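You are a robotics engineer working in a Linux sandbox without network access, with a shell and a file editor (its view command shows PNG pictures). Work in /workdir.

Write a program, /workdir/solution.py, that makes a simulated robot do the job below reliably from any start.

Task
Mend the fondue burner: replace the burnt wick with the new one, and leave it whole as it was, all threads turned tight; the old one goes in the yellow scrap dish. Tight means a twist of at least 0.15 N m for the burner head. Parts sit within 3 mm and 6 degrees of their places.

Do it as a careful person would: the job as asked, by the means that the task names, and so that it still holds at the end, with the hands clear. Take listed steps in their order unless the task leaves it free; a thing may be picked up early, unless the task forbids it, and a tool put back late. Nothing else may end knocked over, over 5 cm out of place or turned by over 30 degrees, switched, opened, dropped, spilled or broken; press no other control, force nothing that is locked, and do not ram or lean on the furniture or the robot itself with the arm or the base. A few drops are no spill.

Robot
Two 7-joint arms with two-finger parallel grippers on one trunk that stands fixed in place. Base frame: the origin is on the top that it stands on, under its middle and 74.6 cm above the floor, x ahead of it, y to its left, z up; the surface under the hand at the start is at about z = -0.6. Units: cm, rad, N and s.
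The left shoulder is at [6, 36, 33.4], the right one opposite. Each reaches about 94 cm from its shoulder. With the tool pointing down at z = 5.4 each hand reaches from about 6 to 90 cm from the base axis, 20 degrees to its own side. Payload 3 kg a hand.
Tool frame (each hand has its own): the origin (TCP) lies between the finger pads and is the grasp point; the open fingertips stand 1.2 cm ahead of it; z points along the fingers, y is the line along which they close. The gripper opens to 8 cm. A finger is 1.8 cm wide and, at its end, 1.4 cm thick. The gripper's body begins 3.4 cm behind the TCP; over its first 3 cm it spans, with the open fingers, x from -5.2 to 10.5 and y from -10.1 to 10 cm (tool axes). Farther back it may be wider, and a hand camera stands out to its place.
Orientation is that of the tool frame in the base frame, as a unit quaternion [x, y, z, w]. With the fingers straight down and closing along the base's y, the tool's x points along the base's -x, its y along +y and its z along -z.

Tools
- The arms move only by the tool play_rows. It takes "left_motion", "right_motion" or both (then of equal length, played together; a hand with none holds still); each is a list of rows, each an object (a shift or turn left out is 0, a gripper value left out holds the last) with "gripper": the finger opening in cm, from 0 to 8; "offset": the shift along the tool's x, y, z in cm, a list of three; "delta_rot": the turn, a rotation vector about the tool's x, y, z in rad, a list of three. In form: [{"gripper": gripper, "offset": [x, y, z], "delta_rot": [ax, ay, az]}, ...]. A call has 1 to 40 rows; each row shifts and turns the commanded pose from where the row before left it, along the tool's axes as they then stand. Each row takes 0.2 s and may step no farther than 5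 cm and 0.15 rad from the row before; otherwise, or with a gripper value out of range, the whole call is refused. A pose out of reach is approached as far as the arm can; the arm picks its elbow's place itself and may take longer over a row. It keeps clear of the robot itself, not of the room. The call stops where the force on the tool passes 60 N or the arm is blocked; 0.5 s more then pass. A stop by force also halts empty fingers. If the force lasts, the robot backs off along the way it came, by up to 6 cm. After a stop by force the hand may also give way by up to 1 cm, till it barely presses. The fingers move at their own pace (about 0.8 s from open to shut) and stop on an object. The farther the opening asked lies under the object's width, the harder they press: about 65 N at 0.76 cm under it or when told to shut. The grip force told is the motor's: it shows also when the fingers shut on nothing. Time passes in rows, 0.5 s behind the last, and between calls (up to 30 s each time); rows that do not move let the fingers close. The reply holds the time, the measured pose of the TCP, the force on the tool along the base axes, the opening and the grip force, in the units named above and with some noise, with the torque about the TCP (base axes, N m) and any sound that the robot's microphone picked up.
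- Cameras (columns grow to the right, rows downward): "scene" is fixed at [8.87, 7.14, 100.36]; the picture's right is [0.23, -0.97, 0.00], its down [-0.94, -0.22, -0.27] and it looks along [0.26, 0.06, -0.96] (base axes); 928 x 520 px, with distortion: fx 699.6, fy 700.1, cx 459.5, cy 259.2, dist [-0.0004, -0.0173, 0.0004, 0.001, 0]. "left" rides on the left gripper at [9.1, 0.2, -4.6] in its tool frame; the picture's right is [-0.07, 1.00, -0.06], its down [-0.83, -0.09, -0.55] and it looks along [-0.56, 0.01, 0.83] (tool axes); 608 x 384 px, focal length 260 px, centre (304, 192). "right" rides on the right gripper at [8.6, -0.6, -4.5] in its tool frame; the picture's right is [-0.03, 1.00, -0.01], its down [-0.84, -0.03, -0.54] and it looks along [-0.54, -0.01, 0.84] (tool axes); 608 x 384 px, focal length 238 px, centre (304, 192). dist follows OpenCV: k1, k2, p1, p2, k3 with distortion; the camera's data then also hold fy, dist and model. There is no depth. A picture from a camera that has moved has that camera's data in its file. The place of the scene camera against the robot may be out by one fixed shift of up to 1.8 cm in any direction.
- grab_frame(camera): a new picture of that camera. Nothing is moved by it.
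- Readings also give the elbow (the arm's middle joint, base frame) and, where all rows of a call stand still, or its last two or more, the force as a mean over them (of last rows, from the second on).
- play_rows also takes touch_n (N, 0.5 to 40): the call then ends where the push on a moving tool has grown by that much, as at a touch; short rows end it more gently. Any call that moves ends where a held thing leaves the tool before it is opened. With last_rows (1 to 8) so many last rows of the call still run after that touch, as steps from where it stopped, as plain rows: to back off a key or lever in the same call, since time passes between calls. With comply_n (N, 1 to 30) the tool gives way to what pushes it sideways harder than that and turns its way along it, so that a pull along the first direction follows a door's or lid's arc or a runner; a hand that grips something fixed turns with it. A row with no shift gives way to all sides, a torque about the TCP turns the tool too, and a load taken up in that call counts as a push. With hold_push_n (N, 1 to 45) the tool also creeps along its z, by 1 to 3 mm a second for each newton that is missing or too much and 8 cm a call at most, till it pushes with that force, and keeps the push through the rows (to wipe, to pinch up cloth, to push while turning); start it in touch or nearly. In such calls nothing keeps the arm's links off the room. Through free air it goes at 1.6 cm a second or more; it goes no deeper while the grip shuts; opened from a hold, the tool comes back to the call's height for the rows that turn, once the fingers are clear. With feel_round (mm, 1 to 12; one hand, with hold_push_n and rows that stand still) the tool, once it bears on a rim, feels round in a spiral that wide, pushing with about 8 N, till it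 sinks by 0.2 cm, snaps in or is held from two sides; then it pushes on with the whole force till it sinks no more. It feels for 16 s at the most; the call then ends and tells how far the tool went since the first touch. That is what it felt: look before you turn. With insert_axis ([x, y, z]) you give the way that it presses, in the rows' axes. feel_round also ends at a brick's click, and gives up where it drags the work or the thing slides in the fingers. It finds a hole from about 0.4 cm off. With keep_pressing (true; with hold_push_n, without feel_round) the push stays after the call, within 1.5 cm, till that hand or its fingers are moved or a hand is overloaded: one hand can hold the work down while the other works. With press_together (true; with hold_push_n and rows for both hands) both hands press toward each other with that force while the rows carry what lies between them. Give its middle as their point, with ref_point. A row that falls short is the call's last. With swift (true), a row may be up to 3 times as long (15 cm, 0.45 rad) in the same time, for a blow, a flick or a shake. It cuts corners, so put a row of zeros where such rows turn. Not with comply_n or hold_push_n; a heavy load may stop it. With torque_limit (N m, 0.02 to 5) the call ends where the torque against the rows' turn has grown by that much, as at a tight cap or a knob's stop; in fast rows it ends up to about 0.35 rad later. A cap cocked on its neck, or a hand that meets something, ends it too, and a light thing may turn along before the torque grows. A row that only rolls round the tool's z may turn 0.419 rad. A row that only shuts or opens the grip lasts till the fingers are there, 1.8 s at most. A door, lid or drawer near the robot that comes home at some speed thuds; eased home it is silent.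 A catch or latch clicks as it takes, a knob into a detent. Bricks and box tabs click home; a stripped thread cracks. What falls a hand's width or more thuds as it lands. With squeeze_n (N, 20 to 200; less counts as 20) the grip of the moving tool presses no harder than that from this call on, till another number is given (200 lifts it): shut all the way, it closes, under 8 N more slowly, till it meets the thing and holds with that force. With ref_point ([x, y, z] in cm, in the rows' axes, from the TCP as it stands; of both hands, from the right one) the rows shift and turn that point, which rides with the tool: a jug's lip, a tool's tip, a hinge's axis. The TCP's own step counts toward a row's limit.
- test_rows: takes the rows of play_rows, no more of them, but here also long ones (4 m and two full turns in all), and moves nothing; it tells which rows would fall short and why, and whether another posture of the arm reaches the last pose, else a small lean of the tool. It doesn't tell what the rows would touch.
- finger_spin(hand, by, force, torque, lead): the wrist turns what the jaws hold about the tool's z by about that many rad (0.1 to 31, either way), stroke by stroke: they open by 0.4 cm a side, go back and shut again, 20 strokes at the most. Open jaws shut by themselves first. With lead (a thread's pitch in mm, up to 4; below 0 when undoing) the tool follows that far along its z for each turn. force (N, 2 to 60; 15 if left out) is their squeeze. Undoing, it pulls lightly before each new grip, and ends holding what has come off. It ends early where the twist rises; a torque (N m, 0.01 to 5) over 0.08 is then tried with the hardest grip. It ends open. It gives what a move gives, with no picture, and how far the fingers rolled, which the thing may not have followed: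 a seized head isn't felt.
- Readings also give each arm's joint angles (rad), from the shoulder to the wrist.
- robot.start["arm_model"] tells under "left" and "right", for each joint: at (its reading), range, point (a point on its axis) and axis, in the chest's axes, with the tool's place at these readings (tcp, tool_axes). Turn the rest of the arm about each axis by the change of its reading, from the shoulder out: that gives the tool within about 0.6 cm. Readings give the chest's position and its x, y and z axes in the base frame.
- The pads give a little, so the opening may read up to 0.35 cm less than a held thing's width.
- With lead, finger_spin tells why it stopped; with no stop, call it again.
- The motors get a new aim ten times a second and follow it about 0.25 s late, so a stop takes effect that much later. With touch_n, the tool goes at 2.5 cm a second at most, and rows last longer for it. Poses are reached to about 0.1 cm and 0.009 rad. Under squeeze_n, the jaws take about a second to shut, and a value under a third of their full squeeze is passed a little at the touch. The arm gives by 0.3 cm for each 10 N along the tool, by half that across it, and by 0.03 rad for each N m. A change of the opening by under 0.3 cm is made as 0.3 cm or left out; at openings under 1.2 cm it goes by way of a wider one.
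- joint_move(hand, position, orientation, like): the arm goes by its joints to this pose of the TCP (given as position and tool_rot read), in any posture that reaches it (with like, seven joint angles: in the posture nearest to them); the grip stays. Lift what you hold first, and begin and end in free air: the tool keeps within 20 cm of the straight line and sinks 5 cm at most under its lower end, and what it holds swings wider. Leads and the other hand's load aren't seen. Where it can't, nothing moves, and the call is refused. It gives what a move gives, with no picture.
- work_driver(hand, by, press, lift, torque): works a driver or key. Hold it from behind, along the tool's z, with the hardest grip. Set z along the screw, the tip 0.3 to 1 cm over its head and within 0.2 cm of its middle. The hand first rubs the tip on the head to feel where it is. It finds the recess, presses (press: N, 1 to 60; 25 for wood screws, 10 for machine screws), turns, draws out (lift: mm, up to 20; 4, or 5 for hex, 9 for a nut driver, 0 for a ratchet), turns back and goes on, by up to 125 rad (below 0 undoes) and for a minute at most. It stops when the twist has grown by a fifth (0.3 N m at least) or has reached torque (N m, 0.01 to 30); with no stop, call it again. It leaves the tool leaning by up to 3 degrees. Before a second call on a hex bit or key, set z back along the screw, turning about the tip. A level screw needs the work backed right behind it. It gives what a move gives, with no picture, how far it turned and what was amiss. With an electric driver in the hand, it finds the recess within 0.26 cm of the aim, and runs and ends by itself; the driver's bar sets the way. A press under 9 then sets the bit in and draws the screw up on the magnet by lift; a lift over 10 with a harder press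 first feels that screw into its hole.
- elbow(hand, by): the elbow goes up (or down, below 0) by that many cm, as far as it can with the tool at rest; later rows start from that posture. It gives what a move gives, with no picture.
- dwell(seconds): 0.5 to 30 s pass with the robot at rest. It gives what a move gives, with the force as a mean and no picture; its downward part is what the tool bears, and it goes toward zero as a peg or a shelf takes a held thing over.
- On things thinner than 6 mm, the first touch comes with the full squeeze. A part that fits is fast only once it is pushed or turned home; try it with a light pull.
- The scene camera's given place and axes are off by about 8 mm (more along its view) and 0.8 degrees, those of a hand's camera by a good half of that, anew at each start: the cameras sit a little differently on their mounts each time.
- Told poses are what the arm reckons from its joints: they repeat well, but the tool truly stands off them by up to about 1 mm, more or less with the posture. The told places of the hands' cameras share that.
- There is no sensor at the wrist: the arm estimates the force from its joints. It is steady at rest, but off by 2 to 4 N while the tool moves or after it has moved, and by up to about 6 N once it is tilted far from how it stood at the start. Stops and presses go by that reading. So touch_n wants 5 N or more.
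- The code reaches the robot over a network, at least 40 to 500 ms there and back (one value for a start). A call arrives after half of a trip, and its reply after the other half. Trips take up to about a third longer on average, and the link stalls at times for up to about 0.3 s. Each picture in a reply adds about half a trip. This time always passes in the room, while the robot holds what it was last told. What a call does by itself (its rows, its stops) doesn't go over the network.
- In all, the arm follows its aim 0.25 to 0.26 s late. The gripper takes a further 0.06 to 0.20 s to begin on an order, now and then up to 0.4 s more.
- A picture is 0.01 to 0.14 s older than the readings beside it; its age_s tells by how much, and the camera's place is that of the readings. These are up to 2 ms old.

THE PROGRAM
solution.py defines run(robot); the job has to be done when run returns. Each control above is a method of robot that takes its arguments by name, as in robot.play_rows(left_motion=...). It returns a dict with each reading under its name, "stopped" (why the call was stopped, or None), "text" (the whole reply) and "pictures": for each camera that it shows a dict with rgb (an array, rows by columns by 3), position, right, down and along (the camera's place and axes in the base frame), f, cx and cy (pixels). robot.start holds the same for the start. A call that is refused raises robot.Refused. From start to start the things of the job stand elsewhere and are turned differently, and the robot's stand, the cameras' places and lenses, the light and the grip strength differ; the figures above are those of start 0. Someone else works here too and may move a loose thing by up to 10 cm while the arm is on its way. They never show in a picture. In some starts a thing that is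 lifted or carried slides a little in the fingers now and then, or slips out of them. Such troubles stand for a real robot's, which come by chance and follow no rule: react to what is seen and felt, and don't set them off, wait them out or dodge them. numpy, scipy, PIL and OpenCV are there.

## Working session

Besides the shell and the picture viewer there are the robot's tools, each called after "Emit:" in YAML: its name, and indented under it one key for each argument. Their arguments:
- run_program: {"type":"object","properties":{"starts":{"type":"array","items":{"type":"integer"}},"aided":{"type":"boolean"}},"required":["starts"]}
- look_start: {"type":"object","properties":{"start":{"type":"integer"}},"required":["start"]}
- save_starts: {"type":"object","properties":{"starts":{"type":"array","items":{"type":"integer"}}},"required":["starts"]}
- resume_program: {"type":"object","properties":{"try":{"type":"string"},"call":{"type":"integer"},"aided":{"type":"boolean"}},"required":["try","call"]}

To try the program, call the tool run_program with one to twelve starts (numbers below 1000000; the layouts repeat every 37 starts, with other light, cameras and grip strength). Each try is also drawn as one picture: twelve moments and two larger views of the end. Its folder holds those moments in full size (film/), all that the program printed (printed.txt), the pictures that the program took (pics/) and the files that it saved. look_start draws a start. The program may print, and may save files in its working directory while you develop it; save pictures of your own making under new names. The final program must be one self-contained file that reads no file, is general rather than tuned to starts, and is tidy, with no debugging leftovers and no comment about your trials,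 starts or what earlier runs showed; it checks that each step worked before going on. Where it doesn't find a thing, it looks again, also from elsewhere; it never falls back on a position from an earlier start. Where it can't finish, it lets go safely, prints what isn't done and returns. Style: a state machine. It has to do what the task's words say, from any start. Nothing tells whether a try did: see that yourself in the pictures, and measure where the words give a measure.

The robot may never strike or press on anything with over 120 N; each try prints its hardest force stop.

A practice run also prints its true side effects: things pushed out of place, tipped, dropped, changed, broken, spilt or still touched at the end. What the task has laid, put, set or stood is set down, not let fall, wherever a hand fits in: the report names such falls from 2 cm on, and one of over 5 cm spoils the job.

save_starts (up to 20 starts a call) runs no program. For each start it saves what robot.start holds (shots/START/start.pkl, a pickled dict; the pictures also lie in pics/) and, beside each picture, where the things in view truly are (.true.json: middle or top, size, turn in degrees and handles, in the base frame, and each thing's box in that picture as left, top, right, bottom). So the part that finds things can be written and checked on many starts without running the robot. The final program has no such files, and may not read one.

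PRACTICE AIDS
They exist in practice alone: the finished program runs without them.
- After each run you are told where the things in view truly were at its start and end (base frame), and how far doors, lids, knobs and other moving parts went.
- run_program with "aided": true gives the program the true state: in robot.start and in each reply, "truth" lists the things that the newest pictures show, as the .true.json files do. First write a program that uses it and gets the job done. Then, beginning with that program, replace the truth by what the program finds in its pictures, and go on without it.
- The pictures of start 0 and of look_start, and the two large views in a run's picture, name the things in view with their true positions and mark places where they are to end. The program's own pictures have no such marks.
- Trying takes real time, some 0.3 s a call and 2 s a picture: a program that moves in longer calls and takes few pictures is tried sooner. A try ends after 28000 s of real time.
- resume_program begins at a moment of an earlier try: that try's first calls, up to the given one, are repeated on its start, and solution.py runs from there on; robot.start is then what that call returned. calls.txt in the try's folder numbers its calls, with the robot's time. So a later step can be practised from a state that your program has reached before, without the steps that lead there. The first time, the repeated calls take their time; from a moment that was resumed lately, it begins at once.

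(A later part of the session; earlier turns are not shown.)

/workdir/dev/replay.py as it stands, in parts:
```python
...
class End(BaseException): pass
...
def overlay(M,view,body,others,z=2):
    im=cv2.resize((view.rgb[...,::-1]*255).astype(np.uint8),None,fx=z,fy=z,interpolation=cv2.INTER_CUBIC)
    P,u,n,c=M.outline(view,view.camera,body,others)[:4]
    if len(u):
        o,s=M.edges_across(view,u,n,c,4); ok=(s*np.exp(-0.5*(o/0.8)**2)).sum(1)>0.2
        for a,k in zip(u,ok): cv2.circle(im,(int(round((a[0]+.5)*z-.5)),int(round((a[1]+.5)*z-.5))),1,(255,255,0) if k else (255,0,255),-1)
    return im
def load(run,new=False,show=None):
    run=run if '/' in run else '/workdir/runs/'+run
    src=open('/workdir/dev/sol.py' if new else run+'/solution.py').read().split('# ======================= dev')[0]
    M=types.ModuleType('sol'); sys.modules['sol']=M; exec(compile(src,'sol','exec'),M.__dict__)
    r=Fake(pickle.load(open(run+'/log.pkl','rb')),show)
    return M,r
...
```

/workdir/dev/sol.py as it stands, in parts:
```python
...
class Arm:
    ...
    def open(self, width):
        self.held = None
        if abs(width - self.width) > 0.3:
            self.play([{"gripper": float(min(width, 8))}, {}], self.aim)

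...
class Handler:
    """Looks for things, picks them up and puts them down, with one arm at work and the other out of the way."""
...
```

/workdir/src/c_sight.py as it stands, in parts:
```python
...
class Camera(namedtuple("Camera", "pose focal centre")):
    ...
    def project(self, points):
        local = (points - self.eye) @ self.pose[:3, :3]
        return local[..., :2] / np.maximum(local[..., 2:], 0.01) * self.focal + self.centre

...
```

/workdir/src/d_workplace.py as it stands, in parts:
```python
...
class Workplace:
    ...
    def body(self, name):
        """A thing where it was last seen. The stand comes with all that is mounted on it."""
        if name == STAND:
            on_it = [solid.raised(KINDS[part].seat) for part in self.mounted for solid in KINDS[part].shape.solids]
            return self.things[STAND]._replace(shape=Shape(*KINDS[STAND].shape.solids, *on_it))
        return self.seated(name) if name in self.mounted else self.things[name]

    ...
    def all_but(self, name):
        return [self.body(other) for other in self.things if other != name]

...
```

View /workdir/runs/013_start20/film.png

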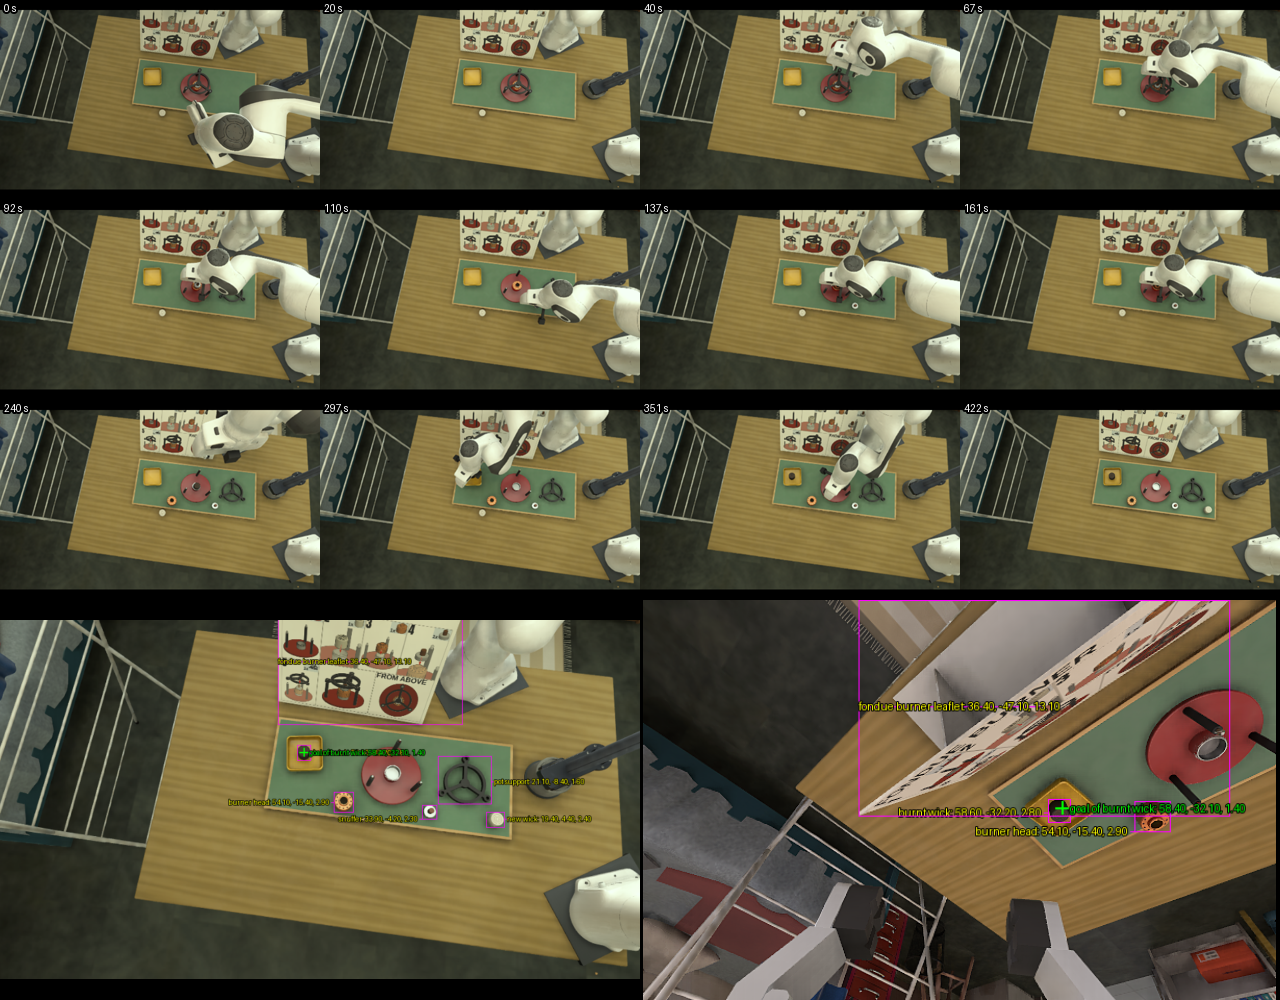

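```bash
cd /workdir && cat > dev/zoom.py <<'E'
"""zoom.py name run:call ... : crops with the model at the kept pose"""
import sys; sys.path.insert(0,'/workdir/dev')
from replay import *
def grab(run,call,name):
    M,r=load(run); M.print=lambda *x:0; out={}
    ol=M.Handler.look
    def look(s):
        v=ol(s)
        if r.i==call: out.update(v=v,b=s.place.body(name),o=s.place.all_but(name),M=M); raise End()
        return v
    M.Handler.look=look
    try: M.run(r)
    except End: pass
    return out
ims=[]
for a in sys.argv[1:]:
    run,call,name=a.split(':'); g=grab(run,int(call),name); M=g['M']; z=4
    c=(g['v'].camera.project(g['b'].middle)*z).astype(int)
    for im in (cv2.resize((g['v'].rgb[...,::-1]*255).astype(np.uint8),None,fx=z,fy=z,interpolation=cv2.INTER_CUBIC),overlay(M,g['v'],g['b'],g['o'],z))[1:]:
        ims.append(cv2.getRectSubPix(im,(640,640),(float(c[0]),float(c[1]))))
while len(ims)%3: ims.append(ims[0]*0)
cv2.imwrite('/workdir/pics/m.png',np.vstack([np.hstack(ims[i:i+3]) for i in range(0,len(ims),3)]))
E
python dev/zoom.py "013_start20:54:snuffer" "013_start20:95:burner head" "013_start20:136:burnt wick" "013_start20:161:new wick" "013_start20:188:new wick" "013_start20:133:scrap dish"; python dev/replay.py 013_start17 -m 0,999 -c 0,999 | grep -v "feel_to\|grab\|match burner stand" | cut -c1-250 | (head -12; echo; tail -12);  python dev/replay.py 013_start0 -c 88,999 | cut -c1-400
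```

```text
1 t2 l move<fly_to<withdraw<survey [38.41, 55.85, 43.98] F [-0.3, -1.1, 1.3] Tz -0.09 w 8.0 j3,7 -0.059 -0.768  
2 t8 r move<fly_to<withdraw<survey [38.27, -55.86, 44.0] F [0.6, 1.0, -1.4] Tz 0.02 w 8.0 j3,7 -0.459 -0.538  
6 t22 l move<fly_to<use<survey [29.99, 7.48, 43.98] F [-1.1, 0.0, -0.2] Tz 0.0 w 8.0 j3,7 0.475 -1.089  
7 t24 l move<calibrate<cal<use [29.22, 0.14, 29.63] F [0.6, -0.1, 0.8] Tz 0.18 w 8.0 j3,7 0.906 -0.724  
9 t27 l move<calibrate<cal<use [35.4, 6.01, 23.9] F [-0.3, -2.5, 0.8] Tz -0.07 w 8.0 j3,7 0.902 0.279  
11 t30 l move<calibrate<cal<use [29.99, 7.53, 17.72] F [1.3, -0.7, 0.4] Tz 0.09 w 8.0 j3,7 0.848 -0.309  
13 t33 l move<calibrate<cal<use [28.02, 4.52, 17.23] F [0.0, -1.1, -0.6] Tz 0.08 w 8.0 j3,7 0.939 -1.009  
15 t36 l move<calibrate<cal<use [30.01, 7.52, 23.78] F [0.9, -2.7, -0.1] Tz -0.11 w 8.0 j3,7 0.346 -2.346  
   16 calib left [ 0.14 -0.09 -1.35 -0.56  0.31 -0.33 -0.11] scale 1.026 err [ 0.01  0.11 -0.04] tilt 0/0 yaw 0.7 z 0.63 half [14.16 33.98]
18 t41 l move<travel<look_at<find [31.01, 9.19, 20.13] F [0.4, -1.5, 1.0] Tz -0.08 w 8.0 j3,7 0.531 -1.489  
20 t43 l open<grasp<pick_up<remove_support [31.01, 9.19, 20.13] F [0.4, -1.5, 1.1] Tz -0.08 w 2.59 j3,7 0.531 -1.489  
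22 t45 l move<travel<grasp<pick_up [30.05, 6.66, 14.67] F [-0.3, -1.6, 0.9] Tz 0.13 w 2.59 j3,7 0.66 -1.203  

   >>> 92 Trying to unscrew the burner head: there is no room for the left hand there.
93 t179 l move<back_away<safely [31.01, 9.25, 15.68] F [0.1, -1.1, 1.4] Tz -0.08 w 2.56 j3,7 0.323 1.592  ['stops so far: 1, the hardest at 60 N']
   >>> 93 Trying to unscrew the burner head: there is no room for the left hand there.
94 t181 l move<back_away<safely [31.01, 9.21, 19.75] F [0.4, -2.3, 0.9] Tz -0.08 w 2.56 j3,7 0.307 1.569  ['stops so far: 1, the hardest at 60 N']
   >>> 94 Trying to unscrew the burner head: there is no room for the left hand there.
95 t183 l move<back_away<safely [31.03, 9.19, 23.78] F [0.3, 0.5, 0.1] Tz -0.12 w 2.56 j3,7 0.291 1.557  ['stops so far: 1, the hardest at 60 N']
   >>> 95 Trying to unscrew the burner head: there is no room for the left hand there.
   >>> 95 Trying to unscrew the burner head: there is no room for the left hand there.
   >>> 95 Trying to unscrew the burner head: there is no room for the left hand there.
   >>> 95 While getting clear: there is no room for the left hand there.
96 t188 l move<fly_to<withdraw<safely [38.32, 55.87, 44.07] F [0.8, -2.2, 0.9] Tz 0.0 w 2.56 j3,7 -0.688 -0.339  ['stops so far: 1, the hardest at 60 N']
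   >>> 96 Not done: unscrew the burner head; put the burnt wick in the scrap dish; put the new wick in; screw the burner head on; tighten the burner head; put the snuffer back; put the pot support back; take the hands away.
88 t153 l feel_to<grasp<remove_head [35.52, 0.24, 7.28] F [-0.9, 1.4, 2.0] Tz 0.21 w 3.52 j3,7 0.187 -1.148 row 10 (left hand): TOUCH 
89 t154 l move<grasp<remove_head [35.5, 0.27, 7.38] F [-0.9, 1.5, 1.5] Tz 0.19 w 3.52 j3,7 0.188 -1.148  
90 t155 l shut<grasp<remove_head [35.48, 0.28, 7.37] F [-0.3, 1.1, 1.4] Tz 0.16 w 2.46 j3,7 0.188 -1.148  
91 t207 l spin<remove_head [35.43, 0.36, 8.44] F [-0.4, 1.0, -0.4] Tz 0.01 w 2.46 j3,7 -0.583 2.086 it has come off its thread and is still held ['fingers rolled: -13.09', 'strokes: 5']
92 t209 l lift<remove_head [35.45, 0.31, 11.71] F [-1.2, 0.6, -0.3] Tz 0.04 w 2.43 j3,7 -0.906 2.073  
   >>> 92 Trying to unscrew the burner head: there is no room for the left hand there.
93 t212 l move<back_away<safely [35.44, 0.35, 15.75] F [-0.8, -0.2, 0.6] Tz 0.01 w 2.43 j3,7 -1.335 2.07  
   >>> 93 Trying to unscrew the burner head: there is no room for the left hand there.
94 t214 l move<back_away<safely [35.48, 0.37, 19.78] F [-0.4, 0.8, -0.3] Tz -0.03 w 2.43 j3,7 -1.649 1.995  
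   >>> 94 Trying to unscrew the burner head: there is no room for the left hand there.
95 t216 l move<back_away<safely [35.45, 0.37, 23.76] F [-1.5, 1.1, -0.5] Tz -0.07 w 2.43 j3,7 -1.775 1.876  
   >>> 95 Trying to unscrew the burner head: there is no room for the left hand there.
   >>> 95 Trying to unscrew the burner head: there is no room for the left hand there.
   >>> 95 Trying to unscrew the burner head: there is no room for the left hand there.
   >>> 95 While getting clear: there is no room for the left hand there.
96 t220 l move<fly_to<withdraw<safely [44.08, 13.5, 44.11] F [-0.8, -0.3, 0.6] Tz 0.17 w 2.43 j3,7 -2.433 2.066  ['left hand out of reach, approached as far as the arm can: row 15 (row 15: joint 2, 7 at its end (1 is at the shoulder); short by 1.8 cm and 0.14 rad)']
   >>> 96 While getting clear: the left hand did not get to where it was sent: out of reach.
   >>> 96 Not done: unscrew the burner head; put the burnt wick in the scrap dish; put the new wick in; screw the burner head on; tighten the burner head; put the snuffer back; put the pot support back; take the hands away.
```

View /workdir/pics/m.png

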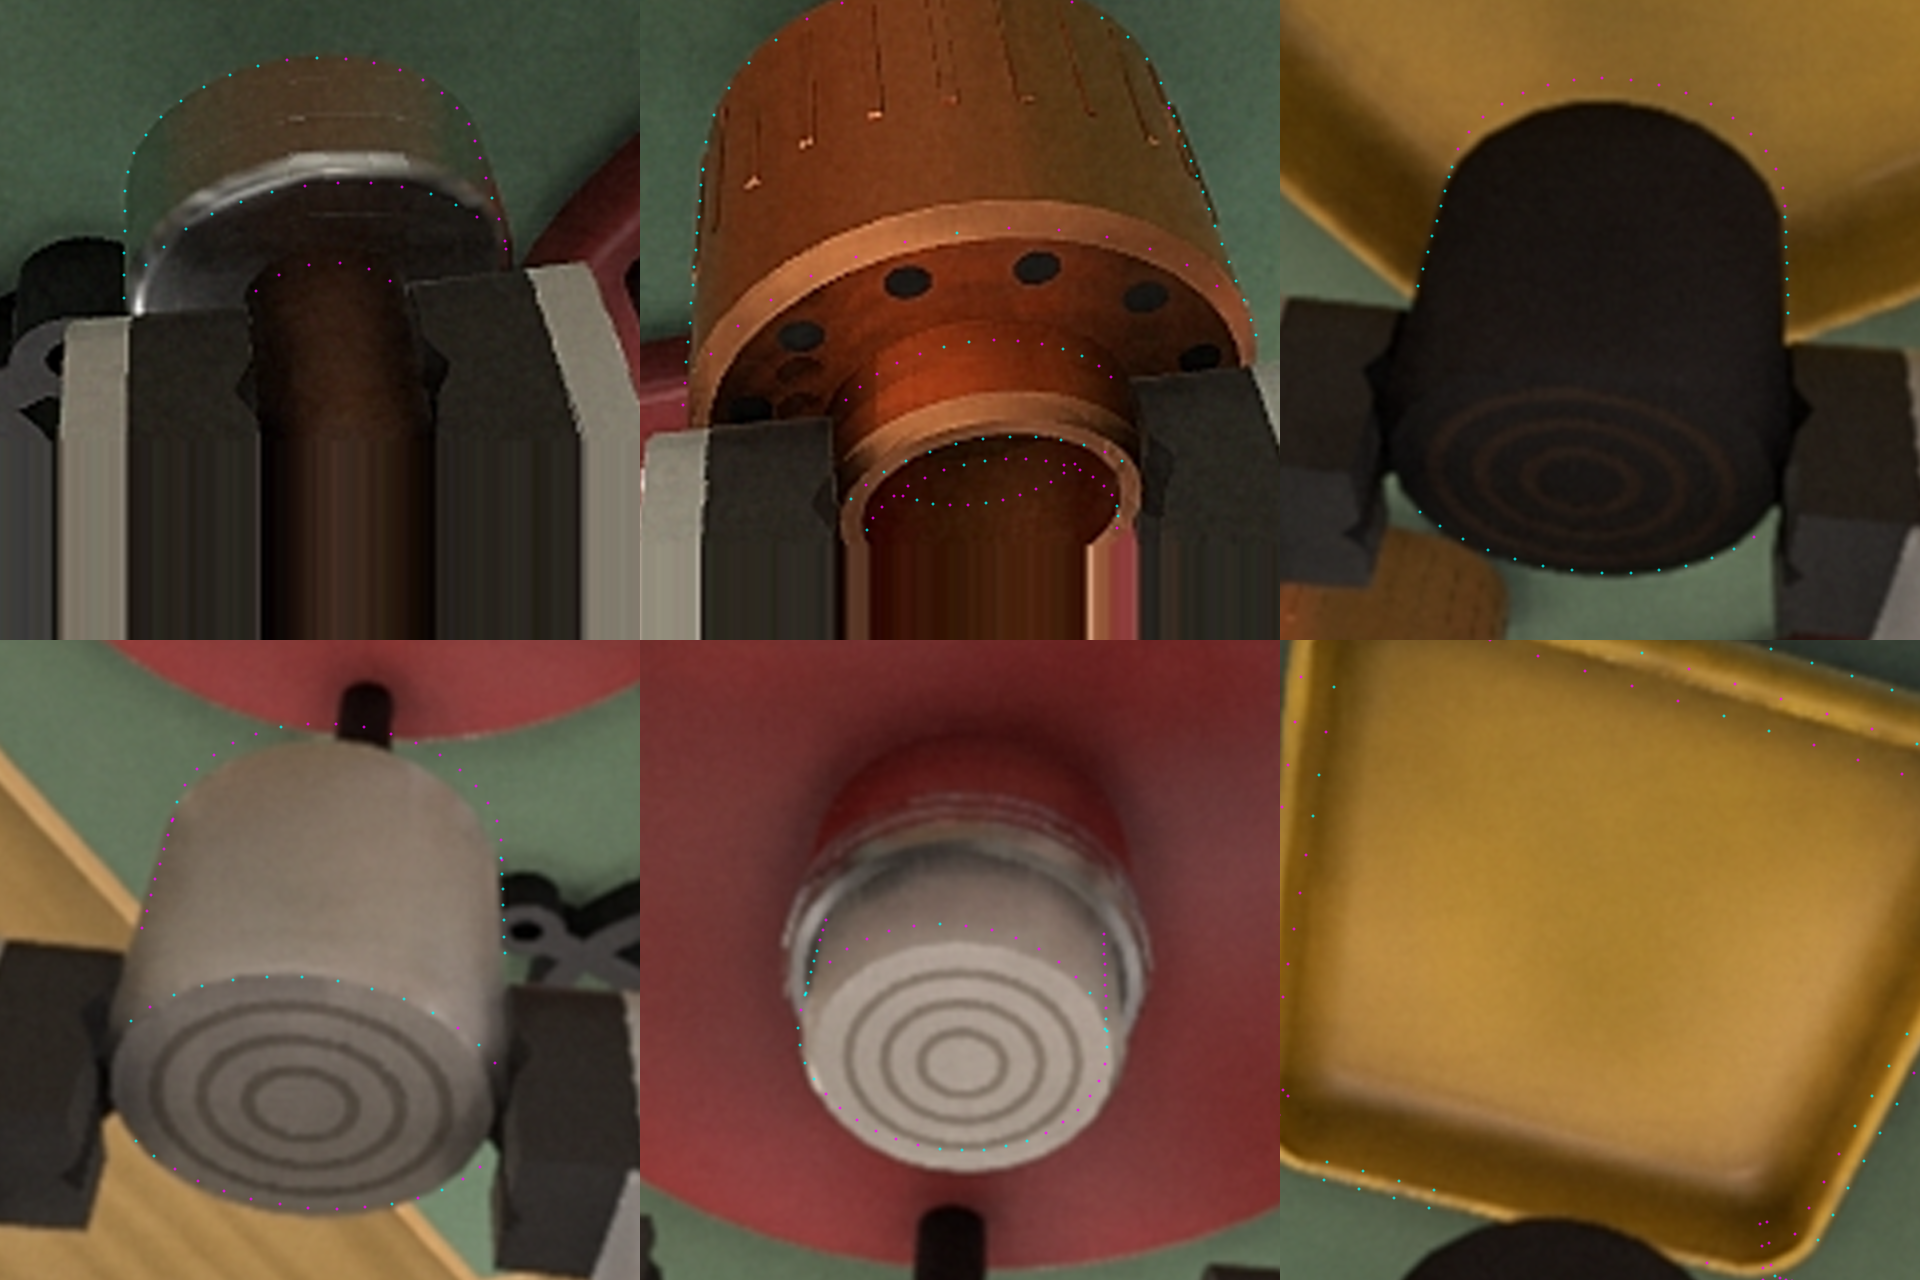

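```bash
cd /workdir && python dev/replay.py 013_start17 -m 16,92 -c 62,92 | grep -v "grab" | cut -c1-250;  python dev/replay.py 013_start0 -m 16,92 -c 70,78 | cut -c1-250; python - <<'E'
import pickle
L=pickle.load(open('/workdir/runs/013_start20/log.pkl','rb'))
for i in (2,104,105,128,140,156,201,205,206): print(i,L[i][2]['right_joint angles'],L[i][2]['right_elbow'])
for i,(n,k,r) in enumerate(L):
    for t in r.get('truth') or []:
        if 'leaflet' in t['name'] and r.get('pictures') and i>100 and i%3==0: print(i,t['centre'],end=' ')
E
```

```text
   16 calib left [ 0.14 -0.09 -1.35 -0.56  0.31 -0.33 -0.11] scale 1.026 err [ 0.01  0.11 -0.04] tilt 0/0 yaw 0.7 z 0.63 half [14.16 33.98]
   19 match burner stand 1 merit 1.40 edge 0.93 like [0.92] err [ 0.04  0.09 -0.05] tilt 0/0 yaw 0.7
   23 match burner stand 2 merit 1.41 edge 0.94 like [0.91 0.94] err [ 0.03  0.1  -0.03] tilt 0/0 yaw 0.8
   32 hold pot support edge 1.00 was err [ 0.03  0.03 -0.05] tilt 0/0 yaw 0.1 now err [-0.    0.08 -0.08] tilt 0/0 yaw 0.7
   41 match burner stand 1 merit 1.39 edge 0.93 like [0.92] err [ 0.05  0.08 -0.13] tilt 0/0 yaw 0.9
   45 match burner stand 2 merit 1.34 edge 0.88 like [0.92 0.89] err [ 0.06  0.08 -0.18] tilt 0/0 yaw 0.9
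   54 hold snuffer edge 0.82 was err [ 0.07  0.06 -0.16] tilt 0/0 now err [ 0.01 -0.07 -0.28] tilt 3/0
62 t106 l move<travel<look_at<find [31.12, 9.27, 20.03] F [-1.2, -1.9, -0.1] Tz 0.2 w 2.37 j3,7 0.785 -1.628  
   63 match burner stand 1 merit 1.41 edge 0.95 like [0.92] err [ 0.05  0.07 -0.18] tilt 0/0 yaw 0.8
64 t108 l open<grasp<loosen_head [31.12, 9.27, 20.02] F [-1.2, -2.0, -0.1] Tz 0.2 w 3.76 j3,7 0.787 -1.628  
66 t110 l move<travel<grasp<loosen_head [31.2, 9.23, 11.29] F [0.4, -0.4, -0.7] Tz 0.1 w 3.76 j3,7 1.016 -1.239  
   67 match burner stand 2 merit 1.33 edge 0.87 like [0.91 0.92] err [ 0.06  0.08 -0.17] tilt 0/0 yaw 0.9
69 t112 l move<grasp<loosen_head [31.15, 9.22, 10.31] F [0.0, -0.4, 1.1] Tz 0.06 w 3.76 j3,7 1.025 -1.126  
70 t114 l feel_to<grasp<loosen_head [31.16, 9.25, 8.04] F [-0.2, -0.5, 1.6] Tz 0.17 w 3.76 j3,7 0.827 -0.813  
71 t117 l feel_to<grasp<loosen_head [31.15, 9.23, 7.48] F [0.3, -1.3, 2.4] Tz 0.18 w 3.76 j3,7 0.771 -0.763 row 9 (left hand): TOUCH 
72 t118 l move<grasp<loosen_head [31.12, 9.22, 7.57] F [0.1, -1.4, 0.5] Tz 0.05 w 3.76 j3,7 0.778 -0.768  
73 t119 l shut<grasp<loosen_head [31.08, 9.24, 7.55] F [-1.6, 0.0, 0.8] Tz 0.15 w 2.62 j3,7 0.778 -0.77  
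74 t120 l press<loosen_head [31.09, 9.27, 7.48] F [-1.6, 0.4, 5.4] Tz 0.04 w 2.62 j3,7 0.773 -0.764 row 2 (left hand): the force on the tool passed its limit at 60 N (the readings are from after the stop); the commanded pose is now the measured one [
75 t121 l press<loosen_head [31.09, 9.27, 7.48] F [1.4, -2.9, 1.0] Tz 0.15 w 2.62 j3,7 0.773 -0.763  ['stops so far: 1, the hardest at 60 N']
76 t122 l open<let_go<loosen_head [31.09, 9.25, 7.6] F [0.6, -1.3, 1.2] Tz 0.02 w 3.62 j3,7 0.782 -0.771  ['stops so far: 1, the hardest at 60 N']
77 t124 l move<let_go<loosen_head [31.11, 9.24, 11.57] F [1.2, -2.0, -1.3] Tz -0.09 w 3.62 j3,7 1.04 -1.265  ['stops so far: 1, the hardest at 60 N']
78 t125 l raise_elbow<use<use_arm_for<find<grasp [31.12, 9.25, 11.56] F [1.2, -2.0, -1.3] Tz -0.09 w 3.62 j3,7 1.042 -1.265  ['left hand out of reach, approached as far as the arm can: row 1', 'stops so far: 1, the hardest at 60 N']
80 t127 l move<travel<look_at<find [30.99, 9.13, 20.17] F [0.4, -1.6, 0.3] Tz 0.07 w 3.62 j3,7 0.883 -1.309  ['stops so far: 1, the hardest at 60 N']
   81 match burner stand 1 merit 1.38 edge 0.94 like [0.89] err [ 0.05 -0.01 -0.17] tilt 0/0 yaw 0.7
83 t130 l move<travel<grasp<remove_head [31.07, 9.15, 11.43] F [0.2, -2.3, 0.2] Tz 0.13 w 3.62 j3,7 1.07 -1.248  ['stops so far: 1, the hardest at 60 N']
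   84 match burner stand 2 merit 1.31 edge 0.86 like [0.89 0.9 ] err [ 0.06 -0.01 -0.16] tilt 0/0 yaw 0.9
86 t132 l move<grasp<remove_head [31.02, 9.12, 10.38] F [0.4, -0.8, 0.2] Tz 0.14 w 3.62 j3,7 1.091 -1.117  ['stops so far: 1, the hardest at 60 N']
87 t134 l feel_to<grasp<remove_head [31.01, 9.09, 8.16] F [0.9, -2.1, 1.1] Tz 0.14 w 3.62 j3,7 0.915 -0.794  ['stops so far: 1, the hardest at 60 N']
88 t136 l feel_to<grasp<remove_head [31.03, 9.17, 7.46] F [0.2, -2.7, 0.7] Tz 0.14 w 3.62 j3,7 0.84 -0.737 row 11 (left hand): TOUCH ['stops so far: 1, the hardest at 60 N']
89 t137 l move<grasp<remove_head [31.01, 9.17, 7.6] F [0.4, -2.3, 0.0] Tz 0.11 w 3.62 j3,7 0.852 -0.745  ['stops so far: 1, the hardest at 60 N']
90 t139 l shut<grasp<remove_head [31.02, 9.16, 7.61] F [0.8, -2.8, 0.0] Tz 0.15 w 2.62 j3,7 0.85 -0.744  ['stops so far: 1, the hardest at 60 N']
91 t175 l spin<remove_head [31.02, 9.2, 8.43] F [0.5, -0.2, 0.5] Tz 0.03 w 2.56 j3,7 0.307 1.751 it has come off its thread and is still held ['stops so far: 1, the hardest at 60 N', 'fingers rolled: -9.076', 'strokes: 4']
92 t177 l lift<remove_head [31.01, 9.22, 11.67] F [0.0, -0.2, -0.8] Tz -0.03 w 2.56 j3,7 0.333 1.649  ['stops so far: 1, the hardest at 60 N']
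   >>> 92 Trying to unscrew the burner head: there is no room for the left hand there.
   >>> 93 Trying to unscrew the burner head: there is no room for the left hand there.
   >>> 94 Trying to unscrew the burner head: there is no room for the left hand there.
   >>> 95 Trying to unscrew the burner head: there is no room for the left hand there.
   >>> 95 Trying to unscrew the burner head: there is no room for the left hand there.
   >>> 95 Trying to unscrew the burner head: there is no room for the left hand there.
   >>> 95 While getting clear: there is no room for the left hand there.
   >>> 96 Not done: unscrew the burner head; put the burnt wick in the scrap dish; put the new wick in; screw the burner head on; tighten the burner head; put the snuffer back; put the pot support back; take the hands away.
   16 calib left [ 0.07  0.41 -0.35  0.94 -0.18  0.49  0.05] scale 0.995 err [ 0.02 -0.05  0.14] tilt 0/0 yaw -0.1 z 0.65 half [14.04 33.67]
   19 match burner stand 1 merit 1.42 edge 0.96 like [0.93] err [ 0.03 -0.01  0.13] tilt 0/0 yaw -0.2
   23 match burner stand 2 merit 1.39 edge 0.93 like [0.91 0.94] err [ 0.05 -0.04  0.12] tilt 0/0 yaw -0.1
   32 hold pot support edge 1.00 was err [-0.03  0.    0.  ] tilt 0/0 yaw 0.2 now err [-0.03  0.   -0.02] tilt 0/0 yaw -0.3
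   41 match burner stand 1 merit 1.40 edge 0.94 like [0.92] err [ 0.03 -0.02 -0.06] tilt 0/0 yaw -0.2
   45 match burner stand 2 merit 1.39 edge 0.93 like [0.91 0.9 ] err [ 0.04 -0.01 -0.11] tilt 0/0 yaw -0.2
   54 hold snuffer edge 0.86 was err [0.06 0.02 0.22] tilt 0/0 now err [-0.03 -0.11 -0.26] tilt 3/0
   63 match burner stand 1 merit 1.38 edge 0.92 like [0.93] err [ 0.03 -0.01 -0.1 ] tilt 0/0 yaw -0.2
   67 match burner stand 2 merit 1.35 edge 0.88 like [0.93 0.91] err [ 0.02 -0.01 -0.12] tilt 0/0 yaw -0.2
70 t123 l feel_to<grasp<loosen_head [35.25, 0.45, 7.85] F [0.0, 1.4, 0.5] Tz 0.24 w 3.81 j3,7 0.321 -1.094  
71 t126 l feel_to<grasp<loosen_head [35.29, 0.39, 7.27] F [-0.3, 0.9, 1.3] Tz 0.2 w 3.81 j3,7 0.302 -1.07 row 9 (left hand): TOUCH 
72 t127 l move<grasp<loosen_head [35.26, 0.39, 7.35] F [-0.8, 0.8, 0.9] Tz 0.11 w 3.81 j3,7 0.304 -1.072  
73 t128 l shut<grasp<loosen_head [35.25, 0.4, 7.34] F [-1.6, 1.4, 0.8] Tz 0.11 w 2.5 j3,7 0.302 -1.068  
74 t133 l press<loosen_head [35.26, 0.35, 7.38] F [-8.0, 6.6, 28.7] Tz -0.09 w 2.5 j3,7 0.15 -0.361  
75 t134 l press<loosen_head [35.3, 0.33, 7.39] F [-2.4, 0.8, 10.4] Tz 0.05 w 2.5 j3,7 0.15 -0.361  
76 t136 l open<let_go<loosen_head [35.3, 0.33, 7.38] F [-0.9, 0.6, 0.6] Tz 0.07 w 3.52 j3,7 0.15 -0.36  
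77 t138 l move<let_go<loosen_head [35.21, 0.44, 11.05] F [-1.4, 1.6, 0.7] Tz -0.15 w 3.52 j3,7 0.195 -0.414  
78 t139 l move<let_go<loosen_head [35.33, 0.37, 11.34] F [-1.4, 2.0, 1.6] Tz -0.16 w 3.52 j3,7 0.19 -0.4  
   81 match burner stand 1 merit 1.36 edge 0.91 like [0.9] err [ 0.05 -0.03 -0.1 ] tilt 0/0 yaw -0.8
   84 match burner stand 2 merit 1.35 edge 0.89 like [0.91 0.9 ] err [ 0.06 -0.02 -0.08] tilt 0/0 yaw -0.7
   >>> 92 Trying to unscrew the burner head: there is no room for the left hand there.
   >>> 93 Trying to unscrew the burner head: there is no room for the left hand there.
   >>> 94 Trying to unscrew the burner head: there is no room for the left hand there.
   >>> 95 Trying to unscrew the burner head: there is no room for the left hand there.
   >>> 95 Trying to unscrew the burner head: there is no room for the left hand there.
   >>> 95 Trying to unscrew the burner head: there is no room for the left hand there.
   >>> 95 While getting clear: there is no room for the left hand there.
   >>> 96 While getting clear: the left hand did not get to where it was sent: out of reach.
   >>> 96 Not done: unscrew the burner head; put the burnt wick in the scrap dish; put the new wick in; screw the burner head on; tighten the burner head; put the snuffer back; put the pot support back; take the hands away.
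2 [-0.387, -0.574, -0.129, 2.346, -0.066, 1.368, -0.733] [-3.89, -33.11, 64.39]
104 [0.159, -0.597, 0.281, 2.339, 0.159, 1.384, -0.951] [-5.39, -35.51, 64.0]
105 [0.138, -0.185, 0.55, 2.311, -0.086, 1.23, -0.606] [6.51, -31.6, 65.78]
128 [0.335, 0.195, 0.145, 2.768, -0.168, 0.18, -1.438] [19.0, -30.2, 62.8]
140 [-0.131, 0.497, 0.178, 2.243, -0.017, 0.459, -2.056] [28.19, -37.51, 57.29]
156 [0.307, 0.679, 0.119, 1.932, -0.251, 0.6, -0.77] [30.7, -27.11, 52.8]
201 [0.557, 0.283, 0.574, 2.672, -0.325, 0.168, -0.665] [16.69, -23.99, 61.79]
205 [0.688, 0.354, 0.424, 2.649, -0.419, 0.106, -0.593] [17.8, -21.93, 60.42]
206 [0.721, 0.375, 0.387, 2.641, -0.438, 0.093, -0.578] [18.01, -21.3, 60.0]
108 [35.6, -47.8, 13.1] 114 [35.6, -47.8, 13.1] 117 [35.6, -47.8, 13.1] 120 [35.6, -47.8, 13.1] 171 [35.6, -47.8, 13.1] 177 [35.6, -47.8, 13.1] 
```

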